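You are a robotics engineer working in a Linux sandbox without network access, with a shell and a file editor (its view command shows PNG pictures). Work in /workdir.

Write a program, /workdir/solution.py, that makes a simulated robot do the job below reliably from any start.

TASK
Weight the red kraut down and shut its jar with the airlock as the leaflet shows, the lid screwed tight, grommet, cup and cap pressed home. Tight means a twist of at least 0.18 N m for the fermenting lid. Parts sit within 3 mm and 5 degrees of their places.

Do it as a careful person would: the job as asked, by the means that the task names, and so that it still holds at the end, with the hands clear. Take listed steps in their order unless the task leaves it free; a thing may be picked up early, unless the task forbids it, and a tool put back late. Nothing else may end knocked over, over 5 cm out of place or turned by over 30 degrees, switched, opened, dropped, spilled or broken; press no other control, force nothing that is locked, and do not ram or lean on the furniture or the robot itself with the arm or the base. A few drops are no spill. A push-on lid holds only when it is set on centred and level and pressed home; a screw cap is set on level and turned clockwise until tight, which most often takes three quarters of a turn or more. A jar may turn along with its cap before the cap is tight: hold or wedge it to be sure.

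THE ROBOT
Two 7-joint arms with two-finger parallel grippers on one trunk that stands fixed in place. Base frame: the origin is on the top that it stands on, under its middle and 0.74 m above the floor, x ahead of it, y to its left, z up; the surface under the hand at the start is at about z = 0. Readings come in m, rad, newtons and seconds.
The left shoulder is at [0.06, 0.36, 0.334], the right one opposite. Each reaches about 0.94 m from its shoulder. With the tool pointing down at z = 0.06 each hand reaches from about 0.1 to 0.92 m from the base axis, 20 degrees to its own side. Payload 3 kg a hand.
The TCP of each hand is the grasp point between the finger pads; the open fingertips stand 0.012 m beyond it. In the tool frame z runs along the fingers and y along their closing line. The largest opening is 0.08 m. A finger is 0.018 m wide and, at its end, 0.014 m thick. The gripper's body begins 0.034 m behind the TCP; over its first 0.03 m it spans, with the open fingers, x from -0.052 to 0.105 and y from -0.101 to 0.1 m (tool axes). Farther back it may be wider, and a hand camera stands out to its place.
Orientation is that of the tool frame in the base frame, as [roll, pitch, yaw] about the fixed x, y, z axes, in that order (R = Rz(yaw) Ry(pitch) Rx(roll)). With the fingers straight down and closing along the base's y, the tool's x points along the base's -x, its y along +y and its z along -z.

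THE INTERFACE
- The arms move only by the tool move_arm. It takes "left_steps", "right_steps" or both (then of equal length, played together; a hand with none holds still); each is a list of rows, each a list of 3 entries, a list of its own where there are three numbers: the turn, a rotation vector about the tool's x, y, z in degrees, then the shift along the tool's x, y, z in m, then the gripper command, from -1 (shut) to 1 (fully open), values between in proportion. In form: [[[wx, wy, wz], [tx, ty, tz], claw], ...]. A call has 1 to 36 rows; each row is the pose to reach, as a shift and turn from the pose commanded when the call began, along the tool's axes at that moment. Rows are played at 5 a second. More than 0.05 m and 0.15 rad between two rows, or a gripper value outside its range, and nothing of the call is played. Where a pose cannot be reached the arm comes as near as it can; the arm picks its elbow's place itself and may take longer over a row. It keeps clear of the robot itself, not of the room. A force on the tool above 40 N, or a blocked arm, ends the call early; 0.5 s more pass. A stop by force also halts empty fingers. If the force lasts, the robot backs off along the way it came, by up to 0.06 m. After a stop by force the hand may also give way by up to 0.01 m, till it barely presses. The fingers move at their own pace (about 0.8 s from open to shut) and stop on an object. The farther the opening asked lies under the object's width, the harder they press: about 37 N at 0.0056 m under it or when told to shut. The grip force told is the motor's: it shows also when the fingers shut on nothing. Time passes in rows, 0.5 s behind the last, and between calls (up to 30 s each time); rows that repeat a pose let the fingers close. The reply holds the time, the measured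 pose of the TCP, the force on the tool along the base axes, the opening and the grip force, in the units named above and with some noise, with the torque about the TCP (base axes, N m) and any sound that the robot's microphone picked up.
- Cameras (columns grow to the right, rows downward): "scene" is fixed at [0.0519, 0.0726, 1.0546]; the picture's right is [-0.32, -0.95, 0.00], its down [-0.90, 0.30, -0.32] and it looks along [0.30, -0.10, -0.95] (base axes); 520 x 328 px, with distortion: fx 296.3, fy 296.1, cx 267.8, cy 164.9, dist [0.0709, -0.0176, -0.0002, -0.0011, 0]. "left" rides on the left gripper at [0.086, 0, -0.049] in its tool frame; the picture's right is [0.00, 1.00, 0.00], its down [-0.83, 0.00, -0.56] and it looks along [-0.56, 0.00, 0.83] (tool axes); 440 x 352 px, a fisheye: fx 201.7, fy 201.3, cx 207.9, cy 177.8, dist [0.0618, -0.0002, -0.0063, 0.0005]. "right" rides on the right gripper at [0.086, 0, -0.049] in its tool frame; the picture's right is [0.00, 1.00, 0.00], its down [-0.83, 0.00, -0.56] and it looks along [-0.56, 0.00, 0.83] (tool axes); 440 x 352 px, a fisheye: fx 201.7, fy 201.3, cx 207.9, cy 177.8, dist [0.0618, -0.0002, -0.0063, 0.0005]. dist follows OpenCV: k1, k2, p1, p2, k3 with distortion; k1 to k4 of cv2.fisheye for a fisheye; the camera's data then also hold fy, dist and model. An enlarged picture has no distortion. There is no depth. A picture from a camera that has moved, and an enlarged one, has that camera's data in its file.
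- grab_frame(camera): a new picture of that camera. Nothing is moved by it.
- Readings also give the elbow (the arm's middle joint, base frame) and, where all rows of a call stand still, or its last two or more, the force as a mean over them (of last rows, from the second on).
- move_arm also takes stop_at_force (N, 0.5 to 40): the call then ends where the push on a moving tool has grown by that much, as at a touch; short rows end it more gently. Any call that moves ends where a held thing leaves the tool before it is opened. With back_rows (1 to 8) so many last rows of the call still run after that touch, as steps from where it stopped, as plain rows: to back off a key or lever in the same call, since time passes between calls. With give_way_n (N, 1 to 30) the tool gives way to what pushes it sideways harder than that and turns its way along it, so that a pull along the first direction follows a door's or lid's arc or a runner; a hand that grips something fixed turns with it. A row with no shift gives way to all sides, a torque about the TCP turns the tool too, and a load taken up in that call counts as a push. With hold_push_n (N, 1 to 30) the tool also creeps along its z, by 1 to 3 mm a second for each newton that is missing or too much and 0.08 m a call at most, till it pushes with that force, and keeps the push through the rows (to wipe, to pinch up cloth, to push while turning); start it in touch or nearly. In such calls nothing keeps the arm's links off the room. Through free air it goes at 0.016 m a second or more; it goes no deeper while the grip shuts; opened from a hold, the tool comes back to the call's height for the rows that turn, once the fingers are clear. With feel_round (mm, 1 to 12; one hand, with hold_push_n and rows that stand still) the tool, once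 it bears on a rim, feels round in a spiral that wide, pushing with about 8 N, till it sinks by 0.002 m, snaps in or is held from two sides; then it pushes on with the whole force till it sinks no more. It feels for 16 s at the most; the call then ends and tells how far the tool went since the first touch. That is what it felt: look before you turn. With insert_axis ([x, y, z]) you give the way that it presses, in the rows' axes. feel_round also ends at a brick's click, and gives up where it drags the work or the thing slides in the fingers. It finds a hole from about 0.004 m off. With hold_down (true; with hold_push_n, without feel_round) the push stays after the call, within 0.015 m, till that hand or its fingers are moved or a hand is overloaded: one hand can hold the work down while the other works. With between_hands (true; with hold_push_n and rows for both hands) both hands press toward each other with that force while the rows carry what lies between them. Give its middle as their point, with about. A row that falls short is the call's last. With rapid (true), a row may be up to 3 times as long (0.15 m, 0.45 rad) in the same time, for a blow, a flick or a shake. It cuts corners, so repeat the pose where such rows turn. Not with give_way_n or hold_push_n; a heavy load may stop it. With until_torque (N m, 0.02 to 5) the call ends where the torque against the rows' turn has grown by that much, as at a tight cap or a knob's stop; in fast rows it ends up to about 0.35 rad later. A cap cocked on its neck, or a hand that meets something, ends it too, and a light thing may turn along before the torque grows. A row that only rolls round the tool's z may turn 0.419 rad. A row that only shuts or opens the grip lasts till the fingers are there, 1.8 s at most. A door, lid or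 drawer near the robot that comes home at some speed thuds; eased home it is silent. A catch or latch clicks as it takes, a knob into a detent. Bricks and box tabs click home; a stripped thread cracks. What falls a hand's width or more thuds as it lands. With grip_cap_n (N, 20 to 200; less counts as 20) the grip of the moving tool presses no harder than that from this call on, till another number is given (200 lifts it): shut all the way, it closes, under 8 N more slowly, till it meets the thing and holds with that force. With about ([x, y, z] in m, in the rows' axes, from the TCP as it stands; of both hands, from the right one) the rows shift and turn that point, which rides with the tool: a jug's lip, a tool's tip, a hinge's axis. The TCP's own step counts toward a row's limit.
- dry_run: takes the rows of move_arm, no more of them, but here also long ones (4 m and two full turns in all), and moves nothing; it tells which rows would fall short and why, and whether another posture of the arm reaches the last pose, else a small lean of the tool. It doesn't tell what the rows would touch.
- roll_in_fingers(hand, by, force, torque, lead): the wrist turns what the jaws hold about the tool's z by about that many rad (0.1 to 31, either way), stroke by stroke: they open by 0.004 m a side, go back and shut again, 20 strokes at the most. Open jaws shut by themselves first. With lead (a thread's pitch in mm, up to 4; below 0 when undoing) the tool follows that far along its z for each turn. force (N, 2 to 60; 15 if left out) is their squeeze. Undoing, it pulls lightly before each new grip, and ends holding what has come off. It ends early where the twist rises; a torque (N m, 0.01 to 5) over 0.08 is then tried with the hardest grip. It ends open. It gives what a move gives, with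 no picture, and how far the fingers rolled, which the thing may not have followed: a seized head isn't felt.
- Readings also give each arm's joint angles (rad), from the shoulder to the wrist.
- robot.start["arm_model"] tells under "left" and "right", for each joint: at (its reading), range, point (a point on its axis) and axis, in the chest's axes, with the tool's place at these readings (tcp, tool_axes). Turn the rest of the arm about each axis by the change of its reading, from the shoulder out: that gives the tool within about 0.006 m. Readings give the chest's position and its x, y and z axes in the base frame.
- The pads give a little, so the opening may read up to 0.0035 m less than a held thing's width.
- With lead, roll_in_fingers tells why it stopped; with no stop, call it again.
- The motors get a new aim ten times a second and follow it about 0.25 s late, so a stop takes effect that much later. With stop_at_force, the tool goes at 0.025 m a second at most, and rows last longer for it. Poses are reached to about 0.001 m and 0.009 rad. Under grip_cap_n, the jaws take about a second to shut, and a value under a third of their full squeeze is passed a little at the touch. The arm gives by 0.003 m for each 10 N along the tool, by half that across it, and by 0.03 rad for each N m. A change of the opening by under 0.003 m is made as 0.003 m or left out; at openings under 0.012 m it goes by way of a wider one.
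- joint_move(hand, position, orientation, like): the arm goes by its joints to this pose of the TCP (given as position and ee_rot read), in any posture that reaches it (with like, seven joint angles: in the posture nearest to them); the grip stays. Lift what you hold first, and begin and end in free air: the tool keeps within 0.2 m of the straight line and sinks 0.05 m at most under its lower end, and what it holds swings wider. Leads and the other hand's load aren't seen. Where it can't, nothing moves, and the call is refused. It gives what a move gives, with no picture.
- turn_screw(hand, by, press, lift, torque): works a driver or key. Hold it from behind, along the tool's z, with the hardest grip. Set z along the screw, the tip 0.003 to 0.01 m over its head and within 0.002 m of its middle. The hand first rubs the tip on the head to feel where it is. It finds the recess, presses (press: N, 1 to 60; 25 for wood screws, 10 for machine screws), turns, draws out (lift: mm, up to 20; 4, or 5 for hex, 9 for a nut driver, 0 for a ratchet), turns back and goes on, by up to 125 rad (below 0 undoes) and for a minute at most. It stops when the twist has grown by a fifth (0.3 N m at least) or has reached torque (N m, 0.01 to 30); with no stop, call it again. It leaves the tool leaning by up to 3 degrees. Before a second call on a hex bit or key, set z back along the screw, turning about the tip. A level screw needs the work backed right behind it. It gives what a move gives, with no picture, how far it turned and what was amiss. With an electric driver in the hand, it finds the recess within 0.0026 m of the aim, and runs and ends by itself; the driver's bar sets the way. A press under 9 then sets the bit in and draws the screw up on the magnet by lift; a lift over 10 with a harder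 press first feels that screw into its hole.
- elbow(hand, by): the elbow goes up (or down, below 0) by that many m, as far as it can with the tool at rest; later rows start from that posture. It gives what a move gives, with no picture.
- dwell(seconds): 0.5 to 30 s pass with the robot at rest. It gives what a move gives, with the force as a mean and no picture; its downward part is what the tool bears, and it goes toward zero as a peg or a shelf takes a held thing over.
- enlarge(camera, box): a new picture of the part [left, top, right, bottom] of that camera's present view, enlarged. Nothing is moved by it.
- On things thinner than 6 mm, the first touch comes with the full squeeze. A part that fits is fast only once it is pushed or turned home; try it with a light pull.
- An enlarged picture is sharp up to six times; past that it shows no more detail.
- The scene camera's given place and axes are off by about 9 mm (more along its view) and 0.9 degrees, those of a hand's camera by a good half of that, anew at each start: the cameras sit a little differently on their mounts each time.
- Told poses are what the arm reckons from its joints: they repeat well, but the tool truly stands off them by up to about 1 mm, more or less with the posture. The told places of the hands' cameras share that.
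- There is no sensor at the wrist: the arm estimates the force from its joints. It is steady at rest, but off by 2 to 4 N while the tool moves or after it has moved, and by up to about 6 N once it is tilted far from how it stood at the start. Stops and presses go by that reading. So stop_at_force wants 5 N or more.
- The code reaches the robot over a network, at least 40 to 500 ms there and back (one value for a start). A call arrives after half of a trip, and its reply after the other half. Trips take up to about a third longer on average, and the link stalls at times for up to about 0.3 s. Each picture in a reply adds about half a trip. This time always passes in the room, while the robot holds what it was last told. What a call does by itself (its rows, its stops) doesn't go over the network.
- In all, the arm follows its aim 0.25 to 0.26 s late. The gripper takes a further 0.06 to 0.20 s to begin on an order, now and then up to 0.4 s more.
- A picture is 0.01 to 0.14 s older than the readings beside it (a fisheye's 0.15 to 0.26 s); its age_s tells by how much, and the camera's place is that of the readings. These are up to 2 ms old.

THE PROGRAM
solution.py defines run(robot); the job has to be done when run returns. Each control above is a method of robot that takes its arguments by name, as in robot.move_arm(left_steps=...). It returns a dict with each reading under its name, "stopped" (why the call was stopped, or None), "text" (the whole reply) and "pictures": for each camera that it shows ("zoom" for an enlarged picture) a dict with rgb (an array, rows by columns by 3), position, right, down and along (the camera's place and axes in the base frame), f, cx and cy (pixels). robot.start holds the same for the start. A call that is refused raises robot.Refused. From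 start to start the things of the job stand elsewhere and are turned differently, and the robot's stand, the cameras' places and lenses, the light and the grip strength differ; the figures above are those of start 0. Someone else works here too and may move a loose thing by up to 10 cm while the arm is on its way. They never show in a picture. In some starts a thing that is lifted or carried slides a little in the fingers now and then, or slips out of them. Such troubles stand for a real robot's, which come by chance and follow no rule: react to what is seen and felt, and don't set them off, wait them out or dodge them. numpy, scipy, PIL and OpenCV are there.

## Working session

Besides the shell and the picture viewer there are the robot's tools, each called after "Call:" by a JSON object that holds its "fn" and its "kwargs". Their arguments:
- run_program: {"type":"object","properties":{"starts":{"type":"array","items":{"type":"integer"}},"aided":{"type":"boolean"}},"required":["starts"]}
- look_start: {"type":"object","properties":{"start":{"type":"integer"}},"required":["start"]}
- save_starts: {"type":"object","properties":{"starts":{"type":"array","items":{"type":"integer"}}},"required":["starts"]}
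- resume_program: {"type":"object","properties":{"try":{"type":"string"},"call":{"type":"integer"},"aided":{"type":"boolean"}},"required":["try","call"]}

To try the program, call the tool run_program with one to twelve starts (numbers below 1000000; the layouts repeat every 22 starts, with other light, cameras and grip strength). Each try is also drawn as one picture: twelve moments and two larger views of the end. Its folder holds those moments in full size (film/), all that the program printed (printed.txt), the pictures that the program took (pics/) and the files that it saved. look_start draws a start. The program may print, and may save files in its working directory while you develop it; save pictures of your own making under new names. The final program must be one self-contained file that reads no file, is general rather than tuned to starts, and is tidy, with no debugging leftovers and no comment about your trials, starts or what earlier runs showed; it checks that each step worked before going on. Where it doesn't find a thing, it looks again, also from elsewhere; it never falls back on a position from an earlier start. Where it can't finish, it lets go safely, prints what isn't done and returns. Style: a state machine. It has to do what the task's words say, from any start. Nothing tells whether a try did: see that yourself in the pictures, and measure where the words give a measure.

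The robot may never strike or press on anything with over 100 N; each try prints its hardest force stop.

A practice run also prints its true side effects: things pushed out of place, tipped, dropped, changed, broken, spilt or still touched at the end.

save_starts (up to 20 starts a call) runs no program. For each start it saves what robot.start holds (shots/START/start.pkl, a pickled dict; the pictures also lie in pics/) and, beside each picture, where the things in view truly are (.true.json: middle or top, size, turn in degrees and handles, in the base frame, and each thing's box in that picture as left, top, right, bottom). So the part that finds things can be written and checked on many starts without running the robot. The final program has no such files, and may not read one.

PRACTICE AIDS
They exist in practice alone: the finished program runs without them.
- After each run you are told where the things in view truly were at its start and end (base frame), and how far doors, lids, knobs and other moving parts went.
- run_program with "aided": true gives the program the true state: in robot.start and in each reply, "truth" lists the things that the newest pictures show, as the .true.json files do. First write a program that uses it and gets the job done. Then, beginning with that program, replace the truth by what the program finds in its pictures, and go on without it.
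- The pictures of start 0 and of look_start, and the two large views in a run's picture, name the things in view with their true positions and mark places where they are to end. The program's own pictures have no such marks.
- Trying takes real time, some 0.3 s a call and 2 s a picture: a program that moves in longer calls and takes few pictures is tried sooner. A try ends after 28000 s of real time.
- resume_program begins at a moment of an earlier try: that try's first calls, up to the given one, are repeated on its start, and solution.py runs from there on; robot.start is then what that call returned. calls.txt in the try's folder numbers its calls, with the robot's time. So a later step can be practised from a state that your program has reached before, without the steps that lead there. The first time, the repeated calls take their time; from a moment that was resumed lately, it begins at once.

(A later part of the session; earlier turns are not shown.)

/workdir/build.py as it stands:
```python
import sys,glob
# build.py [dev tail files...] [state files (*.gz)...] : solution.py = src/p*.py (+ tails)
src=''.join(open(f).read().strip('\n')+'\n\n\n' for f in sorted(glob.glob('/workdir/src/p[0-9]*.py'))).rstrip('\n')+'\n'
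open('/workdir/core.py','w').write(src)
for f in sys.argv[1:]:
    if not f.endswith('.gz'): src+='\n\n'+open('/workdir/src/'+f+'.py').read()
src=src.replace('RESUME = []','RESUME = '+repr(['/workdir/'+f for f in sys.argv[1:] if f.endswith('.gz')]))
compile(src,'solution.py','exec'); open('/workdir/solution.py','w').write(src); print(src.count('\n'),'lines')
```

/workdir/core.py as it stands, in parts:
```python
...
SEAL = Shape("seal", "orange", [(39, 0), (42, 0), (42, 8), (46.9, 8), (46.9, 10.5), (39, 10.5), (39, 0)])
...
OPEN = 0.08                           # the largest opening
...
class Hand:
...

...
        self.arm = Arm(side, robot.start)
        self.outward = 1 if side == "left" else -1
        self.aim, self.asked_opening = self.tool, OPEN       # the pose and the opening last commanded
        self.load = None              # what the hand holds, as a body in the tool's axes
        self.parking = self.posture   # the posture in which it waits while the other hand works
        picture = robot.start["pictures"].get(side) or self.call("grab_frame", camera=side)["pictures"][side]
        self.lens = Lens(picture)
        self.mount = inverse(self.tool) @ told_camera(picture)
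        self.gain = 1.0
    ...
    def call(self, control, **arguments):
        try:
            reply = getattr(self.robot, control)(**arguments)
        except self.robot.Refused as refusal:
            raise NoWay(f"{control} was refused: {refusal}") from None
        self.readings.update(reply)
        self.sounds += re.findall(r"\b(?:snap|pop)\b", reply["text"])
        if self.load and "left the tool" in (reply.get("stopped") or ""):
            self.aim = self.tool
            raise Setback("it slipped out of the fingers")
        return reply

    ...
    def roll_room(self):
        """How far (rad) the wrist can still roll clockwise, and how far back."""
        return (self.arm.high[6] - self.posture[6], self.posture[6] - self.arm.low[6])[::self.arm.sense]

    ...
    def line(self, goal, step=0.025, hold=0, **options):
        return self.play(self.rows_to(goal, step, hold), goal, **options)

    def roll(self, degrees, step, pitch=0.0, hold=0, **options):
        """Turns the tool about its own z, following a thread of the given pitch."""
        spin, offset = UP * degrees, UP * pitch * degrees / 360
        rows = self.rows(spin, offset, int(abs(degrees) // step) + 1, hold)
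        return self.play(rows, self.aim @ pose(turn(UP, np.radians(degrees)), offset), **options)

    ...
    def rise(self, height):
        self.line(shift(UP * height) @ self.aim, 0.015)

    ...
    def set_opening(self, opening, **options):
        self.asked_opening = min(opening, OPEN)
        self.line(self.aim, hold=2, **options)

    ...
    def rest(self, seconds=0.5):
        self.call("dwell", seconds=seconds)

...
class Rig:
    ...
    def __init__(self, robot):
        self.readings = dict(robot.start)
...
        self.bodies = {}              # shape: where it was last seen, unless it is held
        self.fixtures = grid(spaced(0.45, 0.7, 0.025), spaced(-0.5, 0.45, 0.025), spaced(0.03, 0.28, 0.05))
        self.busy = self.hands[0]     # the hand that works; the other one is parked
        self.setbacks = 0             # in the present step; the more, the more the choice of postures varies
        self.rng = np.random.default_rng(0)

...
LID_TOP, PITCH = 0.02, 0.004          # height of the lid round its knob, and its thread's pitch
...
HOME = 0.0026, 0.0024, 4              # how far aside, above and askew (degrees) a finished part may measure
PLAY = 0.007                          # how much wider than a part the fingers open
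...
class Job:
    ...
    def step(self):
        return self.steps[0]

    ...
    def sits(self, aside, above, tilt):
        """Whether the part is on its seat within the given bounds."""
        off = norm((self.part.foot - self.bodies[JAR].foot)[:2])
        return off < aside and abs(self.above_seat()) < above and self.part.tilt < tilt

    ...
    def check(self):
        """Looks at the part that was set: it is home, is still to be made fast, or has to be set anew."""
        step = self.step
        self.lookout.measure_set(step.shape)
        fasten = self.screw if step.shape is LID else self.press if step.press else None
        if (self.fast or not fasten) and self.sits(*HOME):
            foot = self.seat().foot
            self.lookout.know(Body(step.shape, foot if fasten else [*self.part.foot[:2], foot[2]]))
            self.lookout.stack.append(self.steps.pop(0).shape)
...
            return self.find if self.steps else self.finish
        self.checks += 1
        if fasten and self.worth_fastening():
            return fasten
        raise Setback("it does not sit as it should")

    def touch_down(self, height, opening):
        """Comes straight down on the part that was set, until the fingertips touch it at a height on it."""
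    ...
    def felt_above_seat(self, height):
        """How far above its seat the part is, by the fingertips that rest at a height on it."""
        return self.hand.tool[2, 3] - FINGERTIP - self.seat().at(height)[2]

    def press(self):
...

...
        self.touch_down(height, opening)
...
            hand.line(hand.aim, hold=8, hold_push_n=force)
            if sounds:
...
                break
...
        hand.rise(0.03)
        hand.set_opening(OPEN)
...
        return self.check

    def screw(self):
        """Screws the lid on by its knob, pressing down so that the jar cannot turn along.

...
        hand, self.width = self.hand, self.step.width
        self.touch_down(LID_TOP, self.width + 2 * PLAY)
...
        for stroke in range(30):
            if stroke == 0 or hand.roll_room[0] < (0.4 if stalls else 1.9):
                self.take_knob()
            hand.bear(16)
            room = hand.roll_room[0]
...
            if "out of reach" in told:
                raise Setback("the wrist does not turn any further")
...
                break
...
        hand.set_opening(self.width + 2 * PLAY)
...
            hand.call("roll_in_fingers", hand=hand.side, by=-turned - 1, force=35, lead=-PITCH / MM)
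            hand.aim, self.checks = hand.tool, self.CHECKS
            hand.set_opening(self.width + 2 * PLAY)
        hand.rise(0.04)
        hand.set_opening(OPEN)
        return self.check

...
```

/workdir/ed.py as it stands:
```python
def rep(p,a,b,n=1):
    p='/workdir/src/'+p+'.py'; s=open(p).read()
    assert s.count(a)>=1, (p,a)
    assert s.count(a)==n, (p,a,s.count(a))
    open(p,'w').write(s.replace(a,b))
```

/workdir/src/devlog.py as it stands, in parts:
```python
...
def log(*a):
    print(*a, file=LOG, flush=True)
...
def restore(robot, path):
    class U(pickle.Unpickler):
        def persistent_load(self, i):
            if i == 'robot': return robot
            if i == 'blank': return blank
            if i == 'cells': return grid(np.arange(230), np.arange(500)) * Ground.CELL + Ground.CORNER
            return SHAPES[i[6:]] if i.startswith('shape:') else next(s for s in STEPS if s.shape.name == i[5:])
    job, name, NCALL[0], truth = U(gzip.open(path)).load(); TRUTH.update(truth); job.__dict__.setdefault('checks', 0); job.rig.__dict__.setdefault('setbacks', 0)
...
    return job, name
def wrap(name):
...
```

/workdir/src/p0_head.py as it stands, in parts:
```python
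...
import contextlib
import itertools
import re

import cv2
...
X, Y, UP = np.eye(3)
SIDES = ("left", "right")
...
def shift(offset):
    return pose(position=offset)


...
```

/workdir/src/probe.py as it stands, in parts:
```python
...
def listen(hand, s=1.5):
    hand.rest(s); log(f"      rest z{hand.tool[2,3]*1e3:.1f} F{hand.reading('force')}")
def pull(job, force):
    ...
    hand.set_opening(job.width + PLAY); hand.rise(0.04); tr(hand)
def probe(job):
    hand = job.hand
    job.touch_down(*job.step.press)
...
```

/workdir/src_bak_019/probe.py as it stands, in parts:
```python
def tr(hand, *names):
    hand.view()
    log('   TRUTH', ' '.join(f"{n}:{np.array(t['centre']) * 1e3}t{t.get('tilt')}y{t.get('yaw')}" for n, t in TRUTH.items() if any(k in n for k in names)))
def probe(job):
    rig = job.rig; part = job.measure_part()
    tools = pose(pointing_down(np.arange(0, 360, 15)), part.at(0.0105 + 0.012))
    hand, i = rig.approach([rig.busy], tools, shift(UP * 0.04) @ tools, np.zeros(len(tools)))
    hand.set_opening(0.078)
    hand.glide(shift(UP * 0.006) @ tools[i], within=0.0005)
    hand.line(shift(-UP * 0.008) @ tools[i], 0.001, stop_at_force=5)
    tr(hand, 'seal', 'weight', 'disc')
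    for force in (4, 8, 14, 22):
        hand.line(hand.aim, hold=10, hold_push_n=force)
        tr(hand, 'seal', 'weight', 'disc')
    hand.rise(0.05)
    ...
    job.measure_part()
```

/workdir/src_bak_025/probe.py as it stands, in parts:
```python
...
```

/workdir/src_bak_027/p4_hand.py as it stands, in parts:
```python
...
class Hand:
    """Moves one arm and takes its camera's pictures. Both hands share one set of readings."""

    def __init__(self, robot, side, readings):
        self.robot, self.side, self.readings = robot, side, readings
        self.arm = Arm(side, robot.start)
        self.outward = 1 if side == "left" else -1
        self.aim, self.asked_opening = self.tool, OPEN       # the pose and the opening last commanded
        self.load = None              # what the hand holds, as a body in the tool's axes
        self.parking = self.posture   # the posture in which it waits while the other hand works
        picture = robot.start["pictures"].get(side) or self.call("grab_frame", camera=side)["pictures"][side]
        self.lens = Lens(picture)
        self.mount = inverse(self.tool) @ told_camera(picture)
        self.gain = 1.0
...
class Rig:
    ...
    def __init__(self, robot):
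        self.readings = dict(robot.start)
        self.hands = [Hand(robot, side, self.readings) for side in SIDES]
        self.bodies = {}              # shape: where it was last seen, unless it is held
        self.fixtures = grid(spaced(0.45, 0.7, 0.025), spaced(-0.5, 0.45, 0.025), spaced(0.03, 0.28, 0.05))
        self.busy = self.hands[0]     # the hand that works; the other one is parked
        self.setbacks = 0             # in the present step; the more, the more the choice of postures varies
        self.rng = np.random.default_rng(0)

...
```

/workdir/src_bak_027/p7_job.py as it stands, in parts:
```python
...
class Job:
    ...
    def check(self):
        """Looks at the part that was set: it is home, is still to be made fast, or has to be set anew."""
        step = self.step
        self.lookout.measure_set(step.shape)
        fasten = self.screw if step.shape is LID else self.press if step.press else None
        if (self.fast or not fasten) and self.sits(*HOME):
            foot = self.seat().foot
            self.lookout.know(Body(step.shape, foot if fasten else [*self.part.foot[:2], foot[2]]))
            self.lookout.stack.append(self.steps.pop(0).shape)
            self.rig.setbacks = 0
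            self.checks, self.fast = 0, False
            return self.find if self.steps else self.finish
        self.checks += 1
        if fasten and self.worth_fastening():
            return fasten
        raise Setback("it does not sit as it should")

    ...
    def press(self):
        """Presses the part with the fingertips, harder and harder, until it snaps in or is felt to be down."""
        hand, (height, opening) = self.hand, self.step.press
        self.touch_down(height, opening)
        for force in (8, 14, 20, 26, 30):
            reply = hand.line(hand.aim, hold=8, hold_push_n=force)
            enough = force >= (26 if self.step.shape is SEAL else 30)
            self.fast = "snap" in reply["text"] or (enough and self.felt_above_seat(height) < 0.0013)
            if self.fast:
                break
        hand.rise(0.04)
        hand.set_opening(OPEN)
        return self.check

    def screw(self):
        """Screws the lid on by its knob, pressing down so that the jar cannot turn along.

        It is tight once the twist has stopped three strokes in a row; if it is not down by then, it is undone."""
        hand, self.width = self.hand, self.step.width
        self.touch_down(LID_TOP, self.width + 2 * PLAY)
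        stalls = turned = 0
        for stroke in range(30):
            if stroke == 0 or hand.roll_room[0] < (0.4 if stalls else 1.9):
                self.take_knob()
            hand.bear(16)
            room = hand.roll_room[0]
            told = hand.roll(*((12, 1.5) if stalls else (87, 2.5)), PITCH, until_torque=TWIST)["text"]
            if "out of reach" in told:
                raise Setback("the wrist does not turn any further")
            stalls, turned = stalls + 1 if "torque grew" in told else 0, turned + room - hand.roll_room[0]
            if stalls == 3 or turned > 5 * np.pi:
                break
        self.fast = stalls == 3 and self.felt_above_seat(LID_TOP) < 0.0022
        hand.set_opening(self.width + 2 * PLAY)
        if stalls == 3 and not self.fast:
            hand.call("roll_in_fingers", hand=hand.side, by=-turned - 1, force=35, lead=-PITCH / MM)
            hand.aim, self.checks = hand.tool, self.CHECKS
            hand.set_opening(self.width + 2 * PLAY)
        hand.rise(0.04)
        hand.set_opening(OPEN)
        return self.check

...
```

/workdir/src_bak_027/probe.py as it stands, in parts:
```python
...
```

```bash
cd /workdir && cat > /tmp/edit1.py <<'E'
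import sys; sys.path.insert(0,'/workdir')
from ed import rep
rep('p0_head', "import itertools\n", "import itertools\nimport re\n")
rep('p4_hand', '''    """Moves one arm and takes its camera's pictures. Both hands share one set of readings."""

    def __init__(self, robot, side, readings):
        self.robot, self.side, self.readings = robot, side, readings
''', '''    """Moves one arm and takes its camera's pictures. Both hands share the readings and the list of sounds."""

    def __init__(self, robot, side, readings, sounds):
        self.robot, self.side, self.readings, self.sounds = robot, side, readings, sounds
''')
rep('p4_hand', """        self.readings.update(reply)
""", """        self.readings.update(reply)
        self.sounds += re.findall(r"\\b(?:snap|pop)\\b", reply["text"])
""")
rep('p4_hand', """        self.hands = [Hand(robot, side, self.readings) for side in SIDES]
""", """        self.sounds = []              # in the present step: the snaps of a push fit going home, its pops coming loose
        self.hands = [Hand(robot, side, self.readings, self.sounds) for side in SIDES]
""")
rep('p7_job', '''        """Presses the part with the fingertips, harder and harder, until it snaps in or is felt to be down."""
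        hand, (height, opening) = self.hand, self.step.press
        self.touch_down(height, opening)
        for force in (8, 14, 20, 26, 30):
            reply = hand.line(hand.aim, hold=8, hold_push_n=force)
            enough = force >= (26 if self.step.shape is SEAL else 30)
            self.fast = "snap" in reply["text"] or (enough and self.felt_above_seat(height) < 0.0013)
            if self.fast:
                break
        hand.rise(0.04)
        hand.set_opening(OPEN)
        return self.check
''', '''        """Presses the part with the fingertips, harder and harder, until it snaps in and stays so.

        Where nothing is heard under the hardest push, it is enough that the part is felt to be down."""
        hand, sounds, (height, opening) = self.hand, self.rig.sounds, self.step.press
        self.touch_down(height, opening)
        for force in (8, 14, 20, 26, 30)[:4 if self.step.shape is SEAL else 5]:
            heard = len(sounds)
            hand.line(hand.aim, hold=8, hold_push_n=force)
            if sounds:
                hand.rest(2)
            if sounds[-1:] == ["snap"]:
                break
        down = self.felt_above_seat(height) < 0.0013
        hand.line(shift(UP * 0.01) @ hand.aim, 0.002)
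        hand.rise(0.03)
        hand.set_opening(OPEN)
        self.fast = sounds[-1:] == ["snap"] or (down and len(sounds) == heard)
        return self.check
''')
rep('p7_job', """            self.rig.setbacks = 0
            self.checks, self.fast = 0, False
""", """            self.rig.sounds.clear()
            self.rig.setbacks, self.checks, self.fast = 0, 0, False
""")
rep('p7_job', '''        It is tight once the twist has stopped three strokes in a row; if it is not down by then, it is undone."""
        hand, self.width = self.hand, self.step.width
        self.touch_down(LID_TOP, self.width + 2 * PLAY)
        stalls = turned = 0
        for stroke in range(30):
''', '''        It is tight once the twist has stopped three strokes close together; if it is not down then, it is undone."""
        hand, self.width = self.hand, self.step.width
        self.touch_down(LID_TOP, self.width + 2 * PLAY)
        stalls, turned = [], 0
        for stroke in range(30):
''')
rep('p7_job', "hand.roll(*((12, 1.5) if stalls else (87, 2.5))", "hand.roll(*((10, 1.5) if stalls else (87, 2.5))")
rep('p7_job', """            stalls, turned = stalls + 1 if "torque grew" in told else 0, turned + room - hand.roll_room[0]
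            if stalls == 3 or turned > 5 * np.pi:
                break
        self.fast = stalls == 3 and self.felt_above_seat(LID_TOP) < 0.0022
        hand.set_opening(self.width + 2 * PLAY)
        if stalls == 3 and not self.fast:
""", """            turned += room - hand.roll_room[0]
            stalls = [angle for angle in stalls if turned - angle < 0.4] + [turned] * ("torque grew" in told)
            if len(stalls) == 3 or turned > 5 * np.pi:
                break
        self.fast = len(stalls) == 3 and self.felt_above_seat(LID_TOP) < 0.0022
        hand.set_opening(self.width + 2 * PLAY)
        if len(stalls) == 3 and not self.fast:
""")
rep('devlog', "job.rig.__dict__.setdefault('setbacks', 0)\n", "job.rig.__dict__.setdefault('setbacks', 0)\n    for h in job.rig.hands: h.sounds = job.rig.__dict__.setdefault('sounds', [])\n")
E
python3 /tmp/edit1.py && python3 - <<'E'
s=open('/workdir/src/probe.py').read()
s=s[:s.index('def down')]+'''def probe(job):
    hand = job.hand
    job.touch_down(*job.step.press)
    hand.line(hand.aim, hold=8, hold_push_n=12)
    r = hand.line(hand.aim, hold=35, hold_push_n=22)
    log({k: v for k, v in r.items() if 'snap' in str(v) and k != 'text'})
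    listen(hand, 2); hand.line(hand.aim, hold=8, hold_push_n=30); listen(hand, 2)
    hand.rise(0.04); log(hand.sounds)
    log('== pull'); pull(job, 5)
'''
open('/workdir/src/probe.py','w').write(s)
E
python3 build.py devlog probe runs/027_start23/state_709.gz
```

```text
2046 lines
```

Call:
{"fn": "resume_program", "kwargs": {"try": "027_start23", "call": 709, "aided": true}}

```text
start 23: the program ran to its end; ended at 1177 s after 32 calls; force stops 0; side effects: none; picture: runs/029_start23/film.png
truly, at the start (base frame, m): kraut jar middle [0.272, -0.041, 0.061], turned 98.0 degrees; packing disc middle [0.177, 0.197, 0.025], turned 3.0 degrees; pickling weight middle [0.278, 0.356, 0.021], turned 136.0 degrees; jar seal middle [0.376, 0.135, 0.015], turned 152.0 degrees; airlock bell middle [0.283, -0.312, 0.029], turned 122.0 degrees; fermenting lid middle [0.235, -0.216, 0.03], turned -89.0 degrees; rubber grommet middle [0.328, -0.31, 0.02], turned -25.0 degrees; airlock cup middle [0.434, -0.257, 0.028], turned -57.0 degrees; airlock cap middle [0.427, -0.324, 0.023], turned 166.0 degrees; kraut jar leaflet middle [0.582, 0.037, 0.133], turned -87.0 degrees; blue t-shirt middle [0.285, -0.566, 0.028], its own corners (two of the hem, then the upper outer ends) [[0.222, -0.548, 0.002], [0.251, -0.635, 0.002], [0.281, -0.662, 0.001], [0.241, -0.484, 0.001]], the middle of its top edge [0.385, -0.587, 0.002], 20% lying open
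truly, at the end (base frame, m): kraut jar middle [0.273, -0.041, 0.061], turned 101.0 degrees; packing disc middle [0.274, -0.042, 0.103], turned -57.0 degrees; fermenting lid middle [0.273, -0.041, 0.128], turned 97.0 degrees; rubber grommet middle [0.273, -0.041, 0.15], turned -89.0 degrees; airlock cup middle [0.273, -0.041, 0.175], turned -26.0 degrees; airlock cap middle [0.273, -0.041, 0.205], turned -169.0 degrees; kraut jar parts board middle [0.311, -0.245, 0.015], turned -89.0 degrees; kraut jar leaflet middle [0.582, 0.037, 0.133], turned -87.0 degrees; kraut jar parts board middle [0.315, 0.23, 0.005], turned -90.0 degrees; blue t-shirt middle [0.285, -0.566, 0.028], its own corners (two of the hem, then the upper outer ends) [[0.222, -0.548, 0.002], [0.251, -0.635, 0.002], [0.281, -0.662, 0.001], [0.241, -0.484, 0.001]], the middle of its top edge [0.385, -0.587, 0.002], 20% lying open
calls 741 cpu 0
```

```bash
cd /workdir && cat runs/029_start23/log.txt | ./sq 170 | sed 's/Tz[^ ]* //; s/ t[0-9]* / /' | tail -n +5 | head -40
```

```text
 #717 l move 5r [ 0. 0. 14.] c16 stop_at_force=6 -> [272.5 -42. 230.3] F[0.8 0.6 1.7] w15.4 g0 TOUCH r4
 #718 l move 9r c16 hold_push_n=12 -> [272.9 -42.4 230. ] F[-0.5 1.7 11.9] w15.7 g1 
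 #719 l move 36r c16 hold_push_n=22 -> [273.1 -42.5 228.6] F[-2.9 5.8 22.2] w15.7 g0 heard: snap
{'heard': 'snap'}
 rest z228.6 F[-2.9 5.6 22.1]
 #721 l move 9r c16 hold_push_n=30 -> [273.2 -42.8 228.5] F[-4.3 7.8 29.1] w15.7 g0 
 rest z228.5 F[-4.1 7.4 29.1]
 #723 l move 3r [ 0. 0.1 -40. ] c16 -> [273.3 -41.6 257.1] F[ 0.5 -1.3 1.1] w15.4 g0 
['snap']
== pull
 #724 l move 3r c49 -> [273.2 -41.6 256.9] F[ 0.4 -1.2 0.8] w48.4 g0 
 #725 l move 12r [ 0.2 -1.4 56.7] c49 stop_at_force=8 -> [272.6 -40.6 200.2] F[-0.4 0.2 1.2] w48.4 g0 
 #726 l move 3r c0 grip_cap_n=20 -> [272.7 -41.3 200.2] F[ 2.3 -2.7 1.6] w42.0 g19 
 rest z200.2 F[ 2.4 -2.7 1.5]
 #728 l move 2r [ 0. 0. -1.] c0 -> [272.8 -41. 200.2] F[ 1. -3.4 1.3] w42.0 g19 
 rest z200.2 F[ 1.2 -3.3 1.3]
 #730 l move 1r [ 0. 0. -1.] c0 -> [272.9 -40.9 200.2] F[ 1.1 -3.4 1.5] w42.0 g19 
 rest z200.2 F[ 1.1 -3.3 1.2]
 #732 l move 2r [ 0. 0. -1.] c0 -> [272.5 -40.9 200.3] F[ 1.8 -2.4 -3.2] w42.0 g18 
 rest z200.3 F[ 1.7 -2.1 -3.2]
 #734 l move 1r [ 0. 0. -1.] c0 -> [272.6 -40.3 200.6] F[ 1.4 -1.8 -5.7] w42.0 g19 
 rest z200.5 F[ 0.6 -0.9 -8.5]
 #736 l move 2r [ 0. 0. -1.] c0 -> [272.7 -40.6 200.5] F[ 0.6 -0.9 -8.7] w42.0 g19 
 rest z200.5 F[ 0.9 -0.7 -8.8]
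 #738 l move 3r [ 0. -0. 5.] c0 stop_at_force=6 -> [273.1 -41.5 201.1] F[ 0.3 -0.5 0.9] w42.0 g20 heard: pop | TOUCH r3
 #739 l move 3r c49 -> [272.9 -40.5 201.2] F[ 0.7 -0.4 0.7] w49.0 g0 
 #740 l move 3r [ 0. 0.1 -40. ] c49 -> [272.5 -40.2 241.6] F[1.1 0.6 1. ] w49.0 g0 
 TRUTH ck bell:[272. -42. 191.]t0 ing lid:[273. -41. 128.]t0 grommet:[273. -41. 150.]t0 ock cup:[273. -41. 175.]t0 ock cap:[273. -41. 205.]t0
cpu0
```

```bash
cd /workdir && python3 - <<'E'
import sys; sys.path.insert(0,'/workdir')
from ed import rep
rep('p0_head', "import itertools\nimport re\n", "import itertools\n")
rep('p4_hand', """        self.sounds += re.findall(r"\\b(?:snap|pop)\\b", reply["text"])
""", """        self.sounds += [sound for sound in str(reply.get("heard")).split(", ") if sound in ("snap", "pop")]
""")
rep('p4_hand', """        self.sounds = []              # in the present step: the snaps of a push fit going home, its pops coming loose
""", """        self.sounds = []              # since the last push fit was done: snaps of going home, pops of coming loose
""")
rep('p4_hand', """    def other(self, hand):""", """    @property
    def snapped(self):
        return self.sounds.count("snap") > self.sounds.count("pop")

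    def other(self, hand):""")
rep('p7_job', """        hand, sounds, (height, opening) = self.hand, self.rig.sounds, self.step.press
""", """        rig, hand, (height, opening) = self.rig, self.hand, self.step.press
""")
rep('p7_job', """            heard = len(sounds)
            hand.line(hand.aim, hold=8, hold_push_n=force)
            if sounds:
                hand.rest(2)
            if sounds[-1:] == ["snap"]:
                break
""", """            heard = len(rig.sounds)
            hand.line(hand.aim, hold=8, hold_push_n=force)
            if rig.sounds:
                hand.rest(2)
            if rig.snapped:
                break
""")
rep('p7_job', """sounds[-1:] == ["snap"] or (down and len(sounds) == heard)""", """rig.snapped or (down and len(rig.sounds) == heard)""")
rep('p7_job', """        if (self.fast or not fasten) and self.sits(*HOME):
""", """        if (self.fast or not fasten) and self.sits(*(SNAPPED if self.rig.snapped else HOME)):
""")
rep('p7_job', """            self.rig.sounds.clear()
""", """            if step.press:
                self.rig.sounds.clear()
""")
rep('p6_steps', """PLAY = 0.007 """, """SNAPPED = 0.004, 0.004, 7             # the same for one that was heard to snap home
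PLAY = 0.007 """)
E
grep -h -B7 "did not close" runs/027_start13/log.txt runs/027_start22/log.txt | grep "measure\|c24\|c12\|c2[0-9]\|stop_at\|note" | ./sq 170 | sed 's/Tz[^ ]* //; s/ t[0-9]* / /'; grep -h -A9 "== pick grommet" runs/02[567]*/log.txt | grep "c24 grip_cap" | sed 's/.*\(w[0-9.]* g[0-9]*\).*/\1/' | tr '\n' ';'
```

```text
 F57 measure grommet v[82] foot [ 274.6 -296.3 10. ] tilt 0.1 moved [ 0. -0.1 0. ] 0.1deg q0.92 o0.77 err [-0.4 -0.3 -0. ] tilt 0 
 #404 l move 6r [ 0. 0. 30.] c35 stop_at_force=8 -> [ 275.2 -296.8 31.9] F[-0.6 -3. 1.4] w35.4 g0 
 #405 l move 3r c24 grip_cap_n=20 -> [ 274.9 -296.5 32.1] F[-0.5 -2.8 1.5] w24.0 g0 stopped in row 2 (left hand): the held thing left the tool
== note grommet cpu63 the fingers did not close on it
 F60 measure grommet v[86] foot [ 274.2 -295.4 10.2] tilt 0.0 moved [-0.1 0.3 0. ] 0.3deg q0.89 o0.84 err [-0.8 0.6 0.2] tilt 0 
 #426 l move 6r [ 0. -0. 30.] c35 stop_at_force=8 -> [ 275. -295.9 31.7] F[ 0.5 -2.7 0.9] w35.1 g0 
 #427 l move 3r c24 grip_cap_n=20 -> [ 275.1 -295.9 31.9] F[ 0.3 -2.1 0.7] w24.3 g0 stopped in row 2 (left hand): the held thing left the tool
== note grommet cpu70 the fingers did not close on it
 F67 measure grommet v[99] foot [ 405.4 -408.8 13.8] tilt 90.1 moved [ 0.4 -0.2 -0.1] 0.2deg q0.90 o0.77 err [ 0.5 -0.2 -0.2] tilt 90 
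 #496 l move 6r [ 0. 0. 30.] c35 stop_at_force=8 -> [ 396.6 -389.7 21.9] F[ 0.6 -0.8 1. ] w35.2 g0 
 #497 l move 3r c24 grip_cap_n=20 -> [ 396.2 -389.8 22. ] F[ 0.5 -0.8 1. ] w24.8 g0 stopped in row 3 (left hand): the held thing left the tool
== note grommet cpu103 the fingers did not close on it
 F70 measure grommet v[103] foot [ 404.9 -408.7 13.8] tilt 90.0 moved [-0.4 0.2 -0. ] 0.3deg q0.89 o0.78 err [-0. 0. -0.2] tilt 90 
 #516 l move 6r [ 0. -0. 30.] c35 stop_at_force=8 -> [ 393.8 -391. 22.7] F[ 0.3 -0.7 1.1] w35.5 g0 
 #517 l move 3r c24 grip_cap_n=20 -> [ 393. -391.1 22.2] F[ 0.2 -0.9 0.5] w19.9 g17 stopped in row 3 (left hand): the held thing left the tool
 #518 l move 3r c24 -> [ 393.1 -391. 22.1] F[ 0.2 -0.8 0.1] w24.8 g0 
== note grommet cpu111 the fingers did not close on it
w23.1 g7;w27.5 g15;w27.5 g15;w25.5 g4;w19.7 g18;w24.8 g4;w20.1 g19;w25.2 g3;w25.5 g3;w24.5 g5;w25.5 g3;w27.5 g14;w26.9 g10;w25.5 g3;w23.9 g7;w24.0 g0;w24.6 g5;w23.8 g5;w26.9 g13;w26.9 g12;w25.2 g3;w26.9 g10;w27.5 g13;w27.2 g13;w24.0 g6;w25.4 g4;w25.3 g2;w25.4 g4;w24.0 g0;w24.3 g0;w24.4 g5;w24.9 g4;w24.8 g5;w25.2 g4;w25.0 g5;w20.4 g19;w24.6 g3;w24.8 g0;w19.9 g17;w25.2 g4;w24.9 g4;w24.8 g4;w20.9 g16;
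```

```bash
cd /workdir && ls && wc -l src/* && cat build.py
```

```text
build.py
core.py
data.py
ed.py
geo.py
lg
mock.py
mont.py
off.py
pics
runs
shots
show.py
solution.py
sq
src
src_bak_019
src_bak_025
src_bak_027
start0
v
     46 src/dev1.py
     30 src/dev2.py
     30 src/dev3.py
    117 src/devlog.py
      0 src/old
    103 src/p0_head.py
    110 src/p1_things.py
    224 src/p2a_view.py
    245 src/p2b_find.py
    202 src/p3_arm.py
    305 src/p4_hand.py
    241 src/p5_lookout.py
     97 src/p6_steps.py
    372 src/p7_job.py
     25 src/probe.py
   2147 totalwc: src/old: Is a directory
```

```bash
cd /workdir && cat src/p7_job.py
```

```text
# ---------------------------------------------------------------- the job

class Job:
    """The state machine. Each state is a method that returns the next one; a setback leads to recover.

    prepare, then for each step: find, pick, examine, set_on, check, and where the part needs it press or
    screw and check again; at last finish. A part that is held the wrong way goes by set_aside."""

    PATIENCE = 14                     # setbacks that one step may take
    AFRESH = 6, 10                    # after so many, the part is put down and the whole table is looked over
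    CHECKS = 3                        # times that a part is checked before it is set anew

    def __init__(self, robot):
        self.rig = Rig(robot)
        self.lookout = Lookout(self.rig)
        self.bodies = self.rig.bodies
        self.steps = list(STEPS)      # those still to do
        self.width = 0                # of the part, where it is gripped
        self.checks = 0               # of the part, since it was picked up
        self.fast = False             # whether it has been pressed or screwed home

    def run(self, state):
        while state:
            try:
                state = state()
            except Setback as setback:
                state = self.note(setback)

    def note(self, setback):
        print(f"{self.step.shape.name}: {setback}")
        self.rig.setbacks += 1
        return self.recover if self.rig.setbacks <= self.PATIENCE else self.give_up

    @property
    def step(self):
        return self.steps[0]

    @property
    def hand(self):
        return self.rig.busy

    @property
    def part(self):
        return self.hand.held() if self.hand.load else self.bodies[self.step.shape]

    def seat(self):
        """The part as it is to sit: on its base, and as near to the jar's axis as that allows."""
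        base = self.bodies[self.step.base].foot
        return Body(self.step.shape, [*(base + self.bodies[JAR].foot)[:2] / 2, base[2] + self.step.seat])

    def above_seat(self):
        return self.part.foot[2] - self.seat().foot[2]

    def sits(self, aside, above, tilt):
        """Whether the part is on its seat within the given bounds."""
        off = norm((self.part.foot - self.bodies[JAR].foot)[:2])
        return off < aside and abs(self.above_seat()) < above and self.part.tilt < tilt

    def worth_fastening(self):
        """Whether the part rests on its seat well enough to be made fast."""
        return self.sits(0.004, self.step.proud, self.step.askew) and self.checks < self.CHECKS

    def gripped(self):
        hand = self.hand
        return -0.002 < self.width - hand.opening < 0.004 + self.step.squash and hand.reading("gripper_force") > 1.5

    # ------------------------------------------------------------ getting the part

    def prepare(self):
        """Raises the hands and draws them back from the leaflet, then looks over the table."""
        for hand in self.rig.hands:
            hand.rise(max(0.37 - hand.tool[2, 3], 0))
            hand.line(shift(X * min(0.5 - hand.tool[0, 3], 0)) @ hand.aim, 0.04)
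            hand.parking = hand.posture
        for hand in self.rig.hands:
            self.rig.park(hand)
        self.lookout.survey()
        return self.find

    def find(self):
        if self.rig.setbacks in self.AFRESH:
            self.lookout.survey()
        self.lookout.find(self.seat())
        return self.check if self.worth_fastening() else self.pick

    def pick(self):
        """Goes to the part, makes sure that it is still there, grips it and lifts it."""
        rig, lookout, step, body = self.rig, self.lookout, self.step, self.part
        stack = lookout.stack_points() - self.seat().foot
        tools, widths, costs = step.grasps(body, stack, rig.points(step.shape), lookout.ground)
        index = rig.approach(rig.hands, tools, tools @ shift(-UP * 0.07), costs)
        hand, self.width = self.hand, widths[index]
        hand.set_opening(self.width + PLAY)
        hand.rest()
        others = lookout.hiding(body.middle, step.shape)
        seen = measure(body, [hand.view(body)], stiffness([0.003, 0.003, 0.0007], 1.5), others)
        if not seen:
            raise Setback("it is no longer where it was")
        lookout.know(seen)
        goal = pose(swing(body.axis, seen.axis), seen.middle) @ shift(-body.middle) @ tools[index]
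        hand.glide(goal @ shift(-UP * 0.03), within=0.001)
        hand.line(goal, 0.005, stop_at_force=8)
        if norm(hand.tool[:3, 3] - goal[:3, 3]) > 0.003:
            raise Setback("the fingers met something on the way")
        hand.set_opening(self.width - step.squash if step.squash else 0, grip_cap_n=step.squeeze)
        if step.squash and hand.opening < self.width - step.squash - 0.0025:
            hand.set_opening(max(self.width - step.squash, hand.opening + 0.0031))
        if not self.gripped():
            raise Setback("the fingers did not close on it")
        load = self.bodies.pop(step.shape).moved(inverse(hand.tool))
        centred = step.aside * np.sign(load.middle[1]) if self.width == step.width else 0
        hand.load, self.checks, self.fast = load.moved(shift(Y * (centred - load.middle[1]))), 0, False
        if hand.line(shift(UP * 0.02) @ hand.aim, 0.002, stop_at_force=11)["stopped"]:
            hand.line(goal, 0.002)
            self.let_go()
            raise Setback("it is stuck where it is")
        hand.rise(0.05)
        return self.examine

    def examine(self):
        """Measures the load, and decides whether it can go to its seat as it is held."""
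        self.hand.rest()
        if not self.gripped():
            raise Setback("it slipped out of the fingers")
        return self.set_on if self.measure_load() and self.let_go_height() is not None else self.set_aside

    def measure_load(self):
        dent = max(self.width - self.hand.opening - 0.0005, 0) if self.step.squash else 0
        return self.lookout.measure_load(1 - dent / (2 * self.step.shape.radius))

    def let_go_height(self):
        """How far above its seat the load can be let go; None if the way it is held won't do."""
        if self.width != self.step.width:
            return None
        return self.step.let_go_height(inverse(self.hand.load.frame), self.lookout.stack_points() - self.seat().foot)

    # ------------------------------------------------------------ setting it down

    def set_on(self):
        """Carries the part over the jar, measures its base, lowers it to its seat and lets go."""
        rig, lookout, hand, step = self.rig, self.lookout, self.hand, self.step
        seat = self.seat()
        clear = lookout.stack_points()[:, 2].max() - seat.foot[2]
        offsets, costs = self.viewpoints(clear)
        spins = seat.frame @ pose(turn(UP, np.radians(np.arange(0, 360, 15))))[:, None]
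        tools, starts = (spins @ shift(away) @ inverse(hand.load.frame) for away in (0 * offsets, offsets))
        rig.approach([hand], tools.reshape(-1, 4, 4), starts.reshape(-1, 4, 4), np.tile(costs, len(spins)))
        hand.rest()
        lookout.find_stack([hand.view()], seat.foot, lookout.MOVED)
        if norm(self.seat().foot - seat.foot) > 0.015:
            raise Setback("the jar has been moved")
        views = [hand.view(self.bodies[step.base])]
        if not lookout.measure_base(step.base, views):
            raise Setback(f"the {step.base.name} is not made out")
        hand.glide(self.aligned(clear + 0.012))
        hand.rest()
        if not self.measure_load() or self.part.tilt > 10 or self.let_go_height() is None:
            raise Setback("it has shifted in the fingers")
        lookout.measure_base(step.base, views + [hand.view(self.bodies[step.base])])
        height = self.let_go_height()
        hand.glide(self.aligned(clear + 0.004), within=0.0005)
        hand.line(self.aligned(height or -0.003), 0.003, stop_at_force=7)
        if self.above_seat() > height + step.proud:
            raise Setback("it does not go down to its seat")
        self.let_go()
        self.lookout.suppose(self.seat().moved(shift(UP * max(self.above_seat() - height, 0))))
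        return self.check

    def viewpoints(self, clear):
        """The best shifts of the load off its seat, in its own axes, to see the base past it; and their costs."""
        hand, hold = self.hand, inverse(self.hand.load.frame)
        back = unit(np.cross(hold[:3, 1], UP))
        offsets = grid([0.04, 0.065, 0.09, 0.115], [0, 0.03, -0.03, 0.06, -0.06], [clear + 0.025, clear + 0.05])
        offsets = offsets @ np.array([back, np.cross(UP, back), UP])
        marks = self.bodies[self.step.base].points()
        marks = marks[marks[:, 2] > marks[:, 2].max() - 0.024][::3]
        costs = []
        for tool in self.seat().frame @ shift(offsets) @ hold:
            sight = Sight(hand.lens, tool, hand.mount, hand.opening, [hand.load.moved(tool)])
            costs.append(10 * (1 - sight.sees(marks).mean()) + 40 * norm(sight.eye - marks.mean(0)))
        best = np.argsort(costs)[:3]
        return offsets[best], np.array(costs)[best]

    def aligned(self, height):
        """The tool pose that has the load upright, so high above its seat."""
        return pose(swing(self.part.axis, UP), self.seat().at(height)) @ shift(-self.part.foot) @ self.hand.tool

    def let_go(self):
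        hand = self.hand
        self.lookout.suppose(hand.held())
        hand.load = None
        hand.set_opening(self.width + PLAY, grip_cap_n=200)
        hand.line(hand.aim @ shift(-UP * 0.025), 0.008)
        hand.rise(0.06)
        hand.set_opening(OPEN)

    def set_aside(self):
        """Puts the part down on a free spot, turned so that it can be gripped better."""
        rig, hand, ground, shape = self.rig, self.hand, self.lookout.ground, self.step.shape
        edges = gripper_edges(self.width + PLAY)
        ways, rests = [], {0: 9 * (shape is CUP), 180: 12, **dict.fromkeys(shape.lies, 1)}
        for tool in pose(pointing_down(0, np.arange(-40, 62, 3))):
            body = hand.load.moved(tool)
            fall = max(0.003 - carry(tool, edges)[:, 2].min() + body.lowest(), 0)
            awkward = min(cost + abs(body.tilt - tilt) / 4 for tilt, cost in rests.items())
            ways.append((awkward + 100 * fall + 50 * (fall > 0.008),
                         shift(UP * (fall - body.lowest()) - body.middle * [1, 1, 0]) @ tool))
        spots = grid(spaced(0.22, 0.42, 0.02), spaced(-0.44, 0.44, 0.02), [0])
        spots = spots[np.min([norm((spots - each.arm.point[0])[:, :2]) for each in rig.hands], 0) > 0.25]
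        spots[:, 2] = ground.level(spots)
        ring = turn(UP, np.radians(np.arange(0, 360, 30))) @ X * (shape.reach + 0.025)
        even = (ground.level(spots[:, None] + ring) == spots[:, 2:]).all(1) & (spots[:, 2] < 2 * BOARD)
        things = rig.points()
        room = np.minimum(cKDTree(things).query(spots + UP * 0.02)[0], 0.12)
        chance = 0.01 * (1 + rig.setbacks) * rig.rng.random(len(spots))
        spots = spots[np.argsort(0.1 * norm(spots - hand.tool[:3, 3]) - room * even + chance)[:8]]
        tools = pose(turn(UP, np.radians(np.arange(0, 360, 20)))[:, None], spots).reshape(-1, 4, 4)
        tools = tools @ min(ways, key=lambda way: way[0])[1]
        tools = tools[[ground.gap(carry(tool, edges)) > 0.002 and gripper_gap(tool, OPEN, things) > 0.012
                       for tool in tools]]
        index = rig.approach([hand], tools, shift(UP * 0.06) @ tools)
        hand.line(tools[index], 0.005, stop_at_force=6)
        self.let_go()
        rig.setbacks += 1
        return self.find if rig.setbacks <= self.PATIENCE else self.give_up

    # ------------------------------------------------------------ making it fast

    def check(self):
        """Looks at the part that was set: it is home, is still to be made fast, or has to be set anew."""
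        step = self.step
        self.lookout.measure_set(step.shape)
        fasten = self.screw if step.shape is LID else self.press if step.press else None
        if (self.fast or not fasten) and self.sits(*(SNAPPED if self.rig.snapped else HOME)):
            foot = self.seat().foot
            self.lookout.know(Body(step.shape, foot if fasten else [*self.part.foot[:2], foot[2]]))
            self.lookout.stack.append(self.steps.pop(0).shape)
            if step.press:
                self.rig.sounds.clear()
            self.rig.setbacks, self.checks, self.fast = 0, 0, False
            return self.find if self.steps else self.finish
        self.checks += 1
        if fasten and self.worth_fastening():
            return fasten
        raise Setback("it does not sit as it should")

    def touch_down(self, height, opening):
        """Comes straight down on the part that was set, until the fingertips touch it at a height on it."""
        hand, shape = self.hand, self.step.shape
        tools = pose(pointing_down(np.arange(0, 360, 15)), self.part.at(height) + UP * FINGERTIP)
        self.rig.approach([hand], tools, shift(UP * 0.05) @ tools, 40 * abs(tools[:, :3, 0] @ self.part.axis))
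        hand.rest()
        if not self.lookout.measure_base(shape, [hand.view(self.part)]):
            raise Setback("it is no longer where it was")
        hand.set_opening(opening)
        goal = pose(hand.aim[:3, :3], self.part.at(height) + UP * FINGERTIP)
        hand.glide(shift(UP * (shape.height - height + 0.006)) @ goal, within=0.0007)
        if not hand.line(shift(-UP * 0.008) @ goal, 0.003, stop_at_force=6)["stopped"]:
            raise Setback("the fingertips did not meet it")
        if hand.tool[2, 3] > goal[2, 3] + 0.005:
            raise Setback("the fingertips met something else")

    def felt_above_seat(self, height):
        """How far above its seat the part is, by the fingertips that rest at a height on it."""
        return self.hand.tool[2, 3] - FINGERTIP - self.seat().at(height)[2]

    def press(self):
        """Presses the part with the fingertips, harder and harder, until it snaps in and stays so.

        Where nothing is heard under the hardest push, it is enough that the part is felt to be down."""
        rig, hand, (height, opening) = self.rig, self.hand, self.step.press
        self.touch_down(height, opening)
        for force in (8, 14, 20, 26, 30)[:4 if self.step.shape is SEAL else 5]:
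            heard = len(rig.sounds)
            hand.line(hand.aim, hold=8, hold_push_n=force)
            if rig.sounds:
                hand.rest(2)
            if rig.snapped:
                break
        down = self.felt_above_seat(height) < 0.0013
        hand.line(shift(UP * 0.01) @ hand.aim, 0.002)
        hand.rise(0.03)
        hand.set_opening(OPEN)
        self.fast = rig.snapped or (down and len(rig.sounds) == heard)
        return self.check

    def screw(self):
        """Screws the lid on by its knob, pressing down so that the jar cannot turn along.

        It is tight once the twist has stopped three strokes close together; if it is not down then, it is undone."""
        hand, self.width = self.hand, self.step.width
        self.touch_down(LID_TOP, self.width + 2 * PLAY)
        stalls, turned = [], 0
        for stroke in range(30):
            if stroke == 0 or hand.roll_room[0] < (0.4 if stalls else 1.9):
                self.take_knob()
            hand.bear(16)
            room = hand.roll_room[0]
            told = hand.roll(*((10, 1.5) if stalls else (87, 2.5)), PITCH, until_torque=TWIST)["text"]
            if "out of reach" in told:
                raise Setback("the wrist does not turn any further")
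            turned += room - hand.roll_room[0]
            stalls = [angle for angle in stalls if turned - angle < 0.4] + [turned] * ("torque grew" in told)
            if len(stalls) == 3 or turned > 5 * np.pi:
                break
        self.fast = len(stalls) == 3 and self.felt_above_seat(LID_TOP) < 0.0022
        hand.set_opening(self.width + 2 * PLAY)
        if len(stalls) == 3 and not self.fast:
            hand.call("roll_in_fingers", hand=hand.side, by=-turned - 1, force=35, lead=-PITCH / MM)
            hand.aim, self.checks = hand.tool, self.CHECKS
            hand.set_opening(self.width + 2 * PLAY)
        hand.rise(0.04)
        hand.set_opening(OPEN)
        return self.check

    def take_knob(self):
        """Winds the wrist back, and grips the lid's knob with the fingertips resting on the lid."""
        hand = self.hand
        hand.set_opening(self.width + 2 * PLAY)
        hand.rise(0.009)
        hand.roll(np.degrees(0.55 - hand.roll_room[1]), 20)
        hand.line(shift(-UP * 0.014) @ hand.aim, 0.003, stop_at_force=5)
        hand.set_opening(0, grip_cap_n=40)
        if not self.gripped():
            raise Setback("the fingers did not close on its knob")

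    # ------------------------------------------------------------ setbacks and the end

    def recover(self):
        """Backs the hand off, and takes the step up again from what it has or has not in its fingers."""
        self.back_off()
        if self.hand.load:
            return self.set_aside if self.rig.setbacks + 1 in self.AFRESH else self.examine
        return self.find if self.lookout.ground else self.prepare

    def back_off(self):
        hand, lookout = self.hand, self.lookout
        if hand.load and not self.gripped():
            lost, hand.load = hand.held(), None
            fallen = Body(lost.shape, [*lost.foot[:2], BOARD])
            lookout.suppose(self.seat().moved(shift(UP * self.step.proud)) if lookout.on_jar(lost) else fallen)
        if not hand.load and hand.asked_opening < self.width:
            hand.set_opening(self.width + PLAY, grip_cap_n=200)
        if hand.tool[2, 3] < 0.3:
            hand.rise(0.06)
        if not hand.load:
            hand.set_opening(OPEN)

    def give_up(self):
        """Puts down what is held, and tells what is left undone."""
        print("Not done:", ", ".join(step.shape.name for step in self.steps))
        for _ in range(3):
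            with contextlib.suppress(Setback):
                self.back_off()
                if self.hand.load:
                    self.set_aside()
                break
        return self.finish

    def finish(self):
        """Gets both hands clear."""
        for hand in self.rig.hands:
            with contextlib.suppress(Setback):
                self.rig.park(hand)
        if not self.steps:
            print("Done: the kraut is weighted down and the jar is shut with its airlock.")
        return None


def run(robot):
    job = Job(robot)
    job.run(job.prepare)
```

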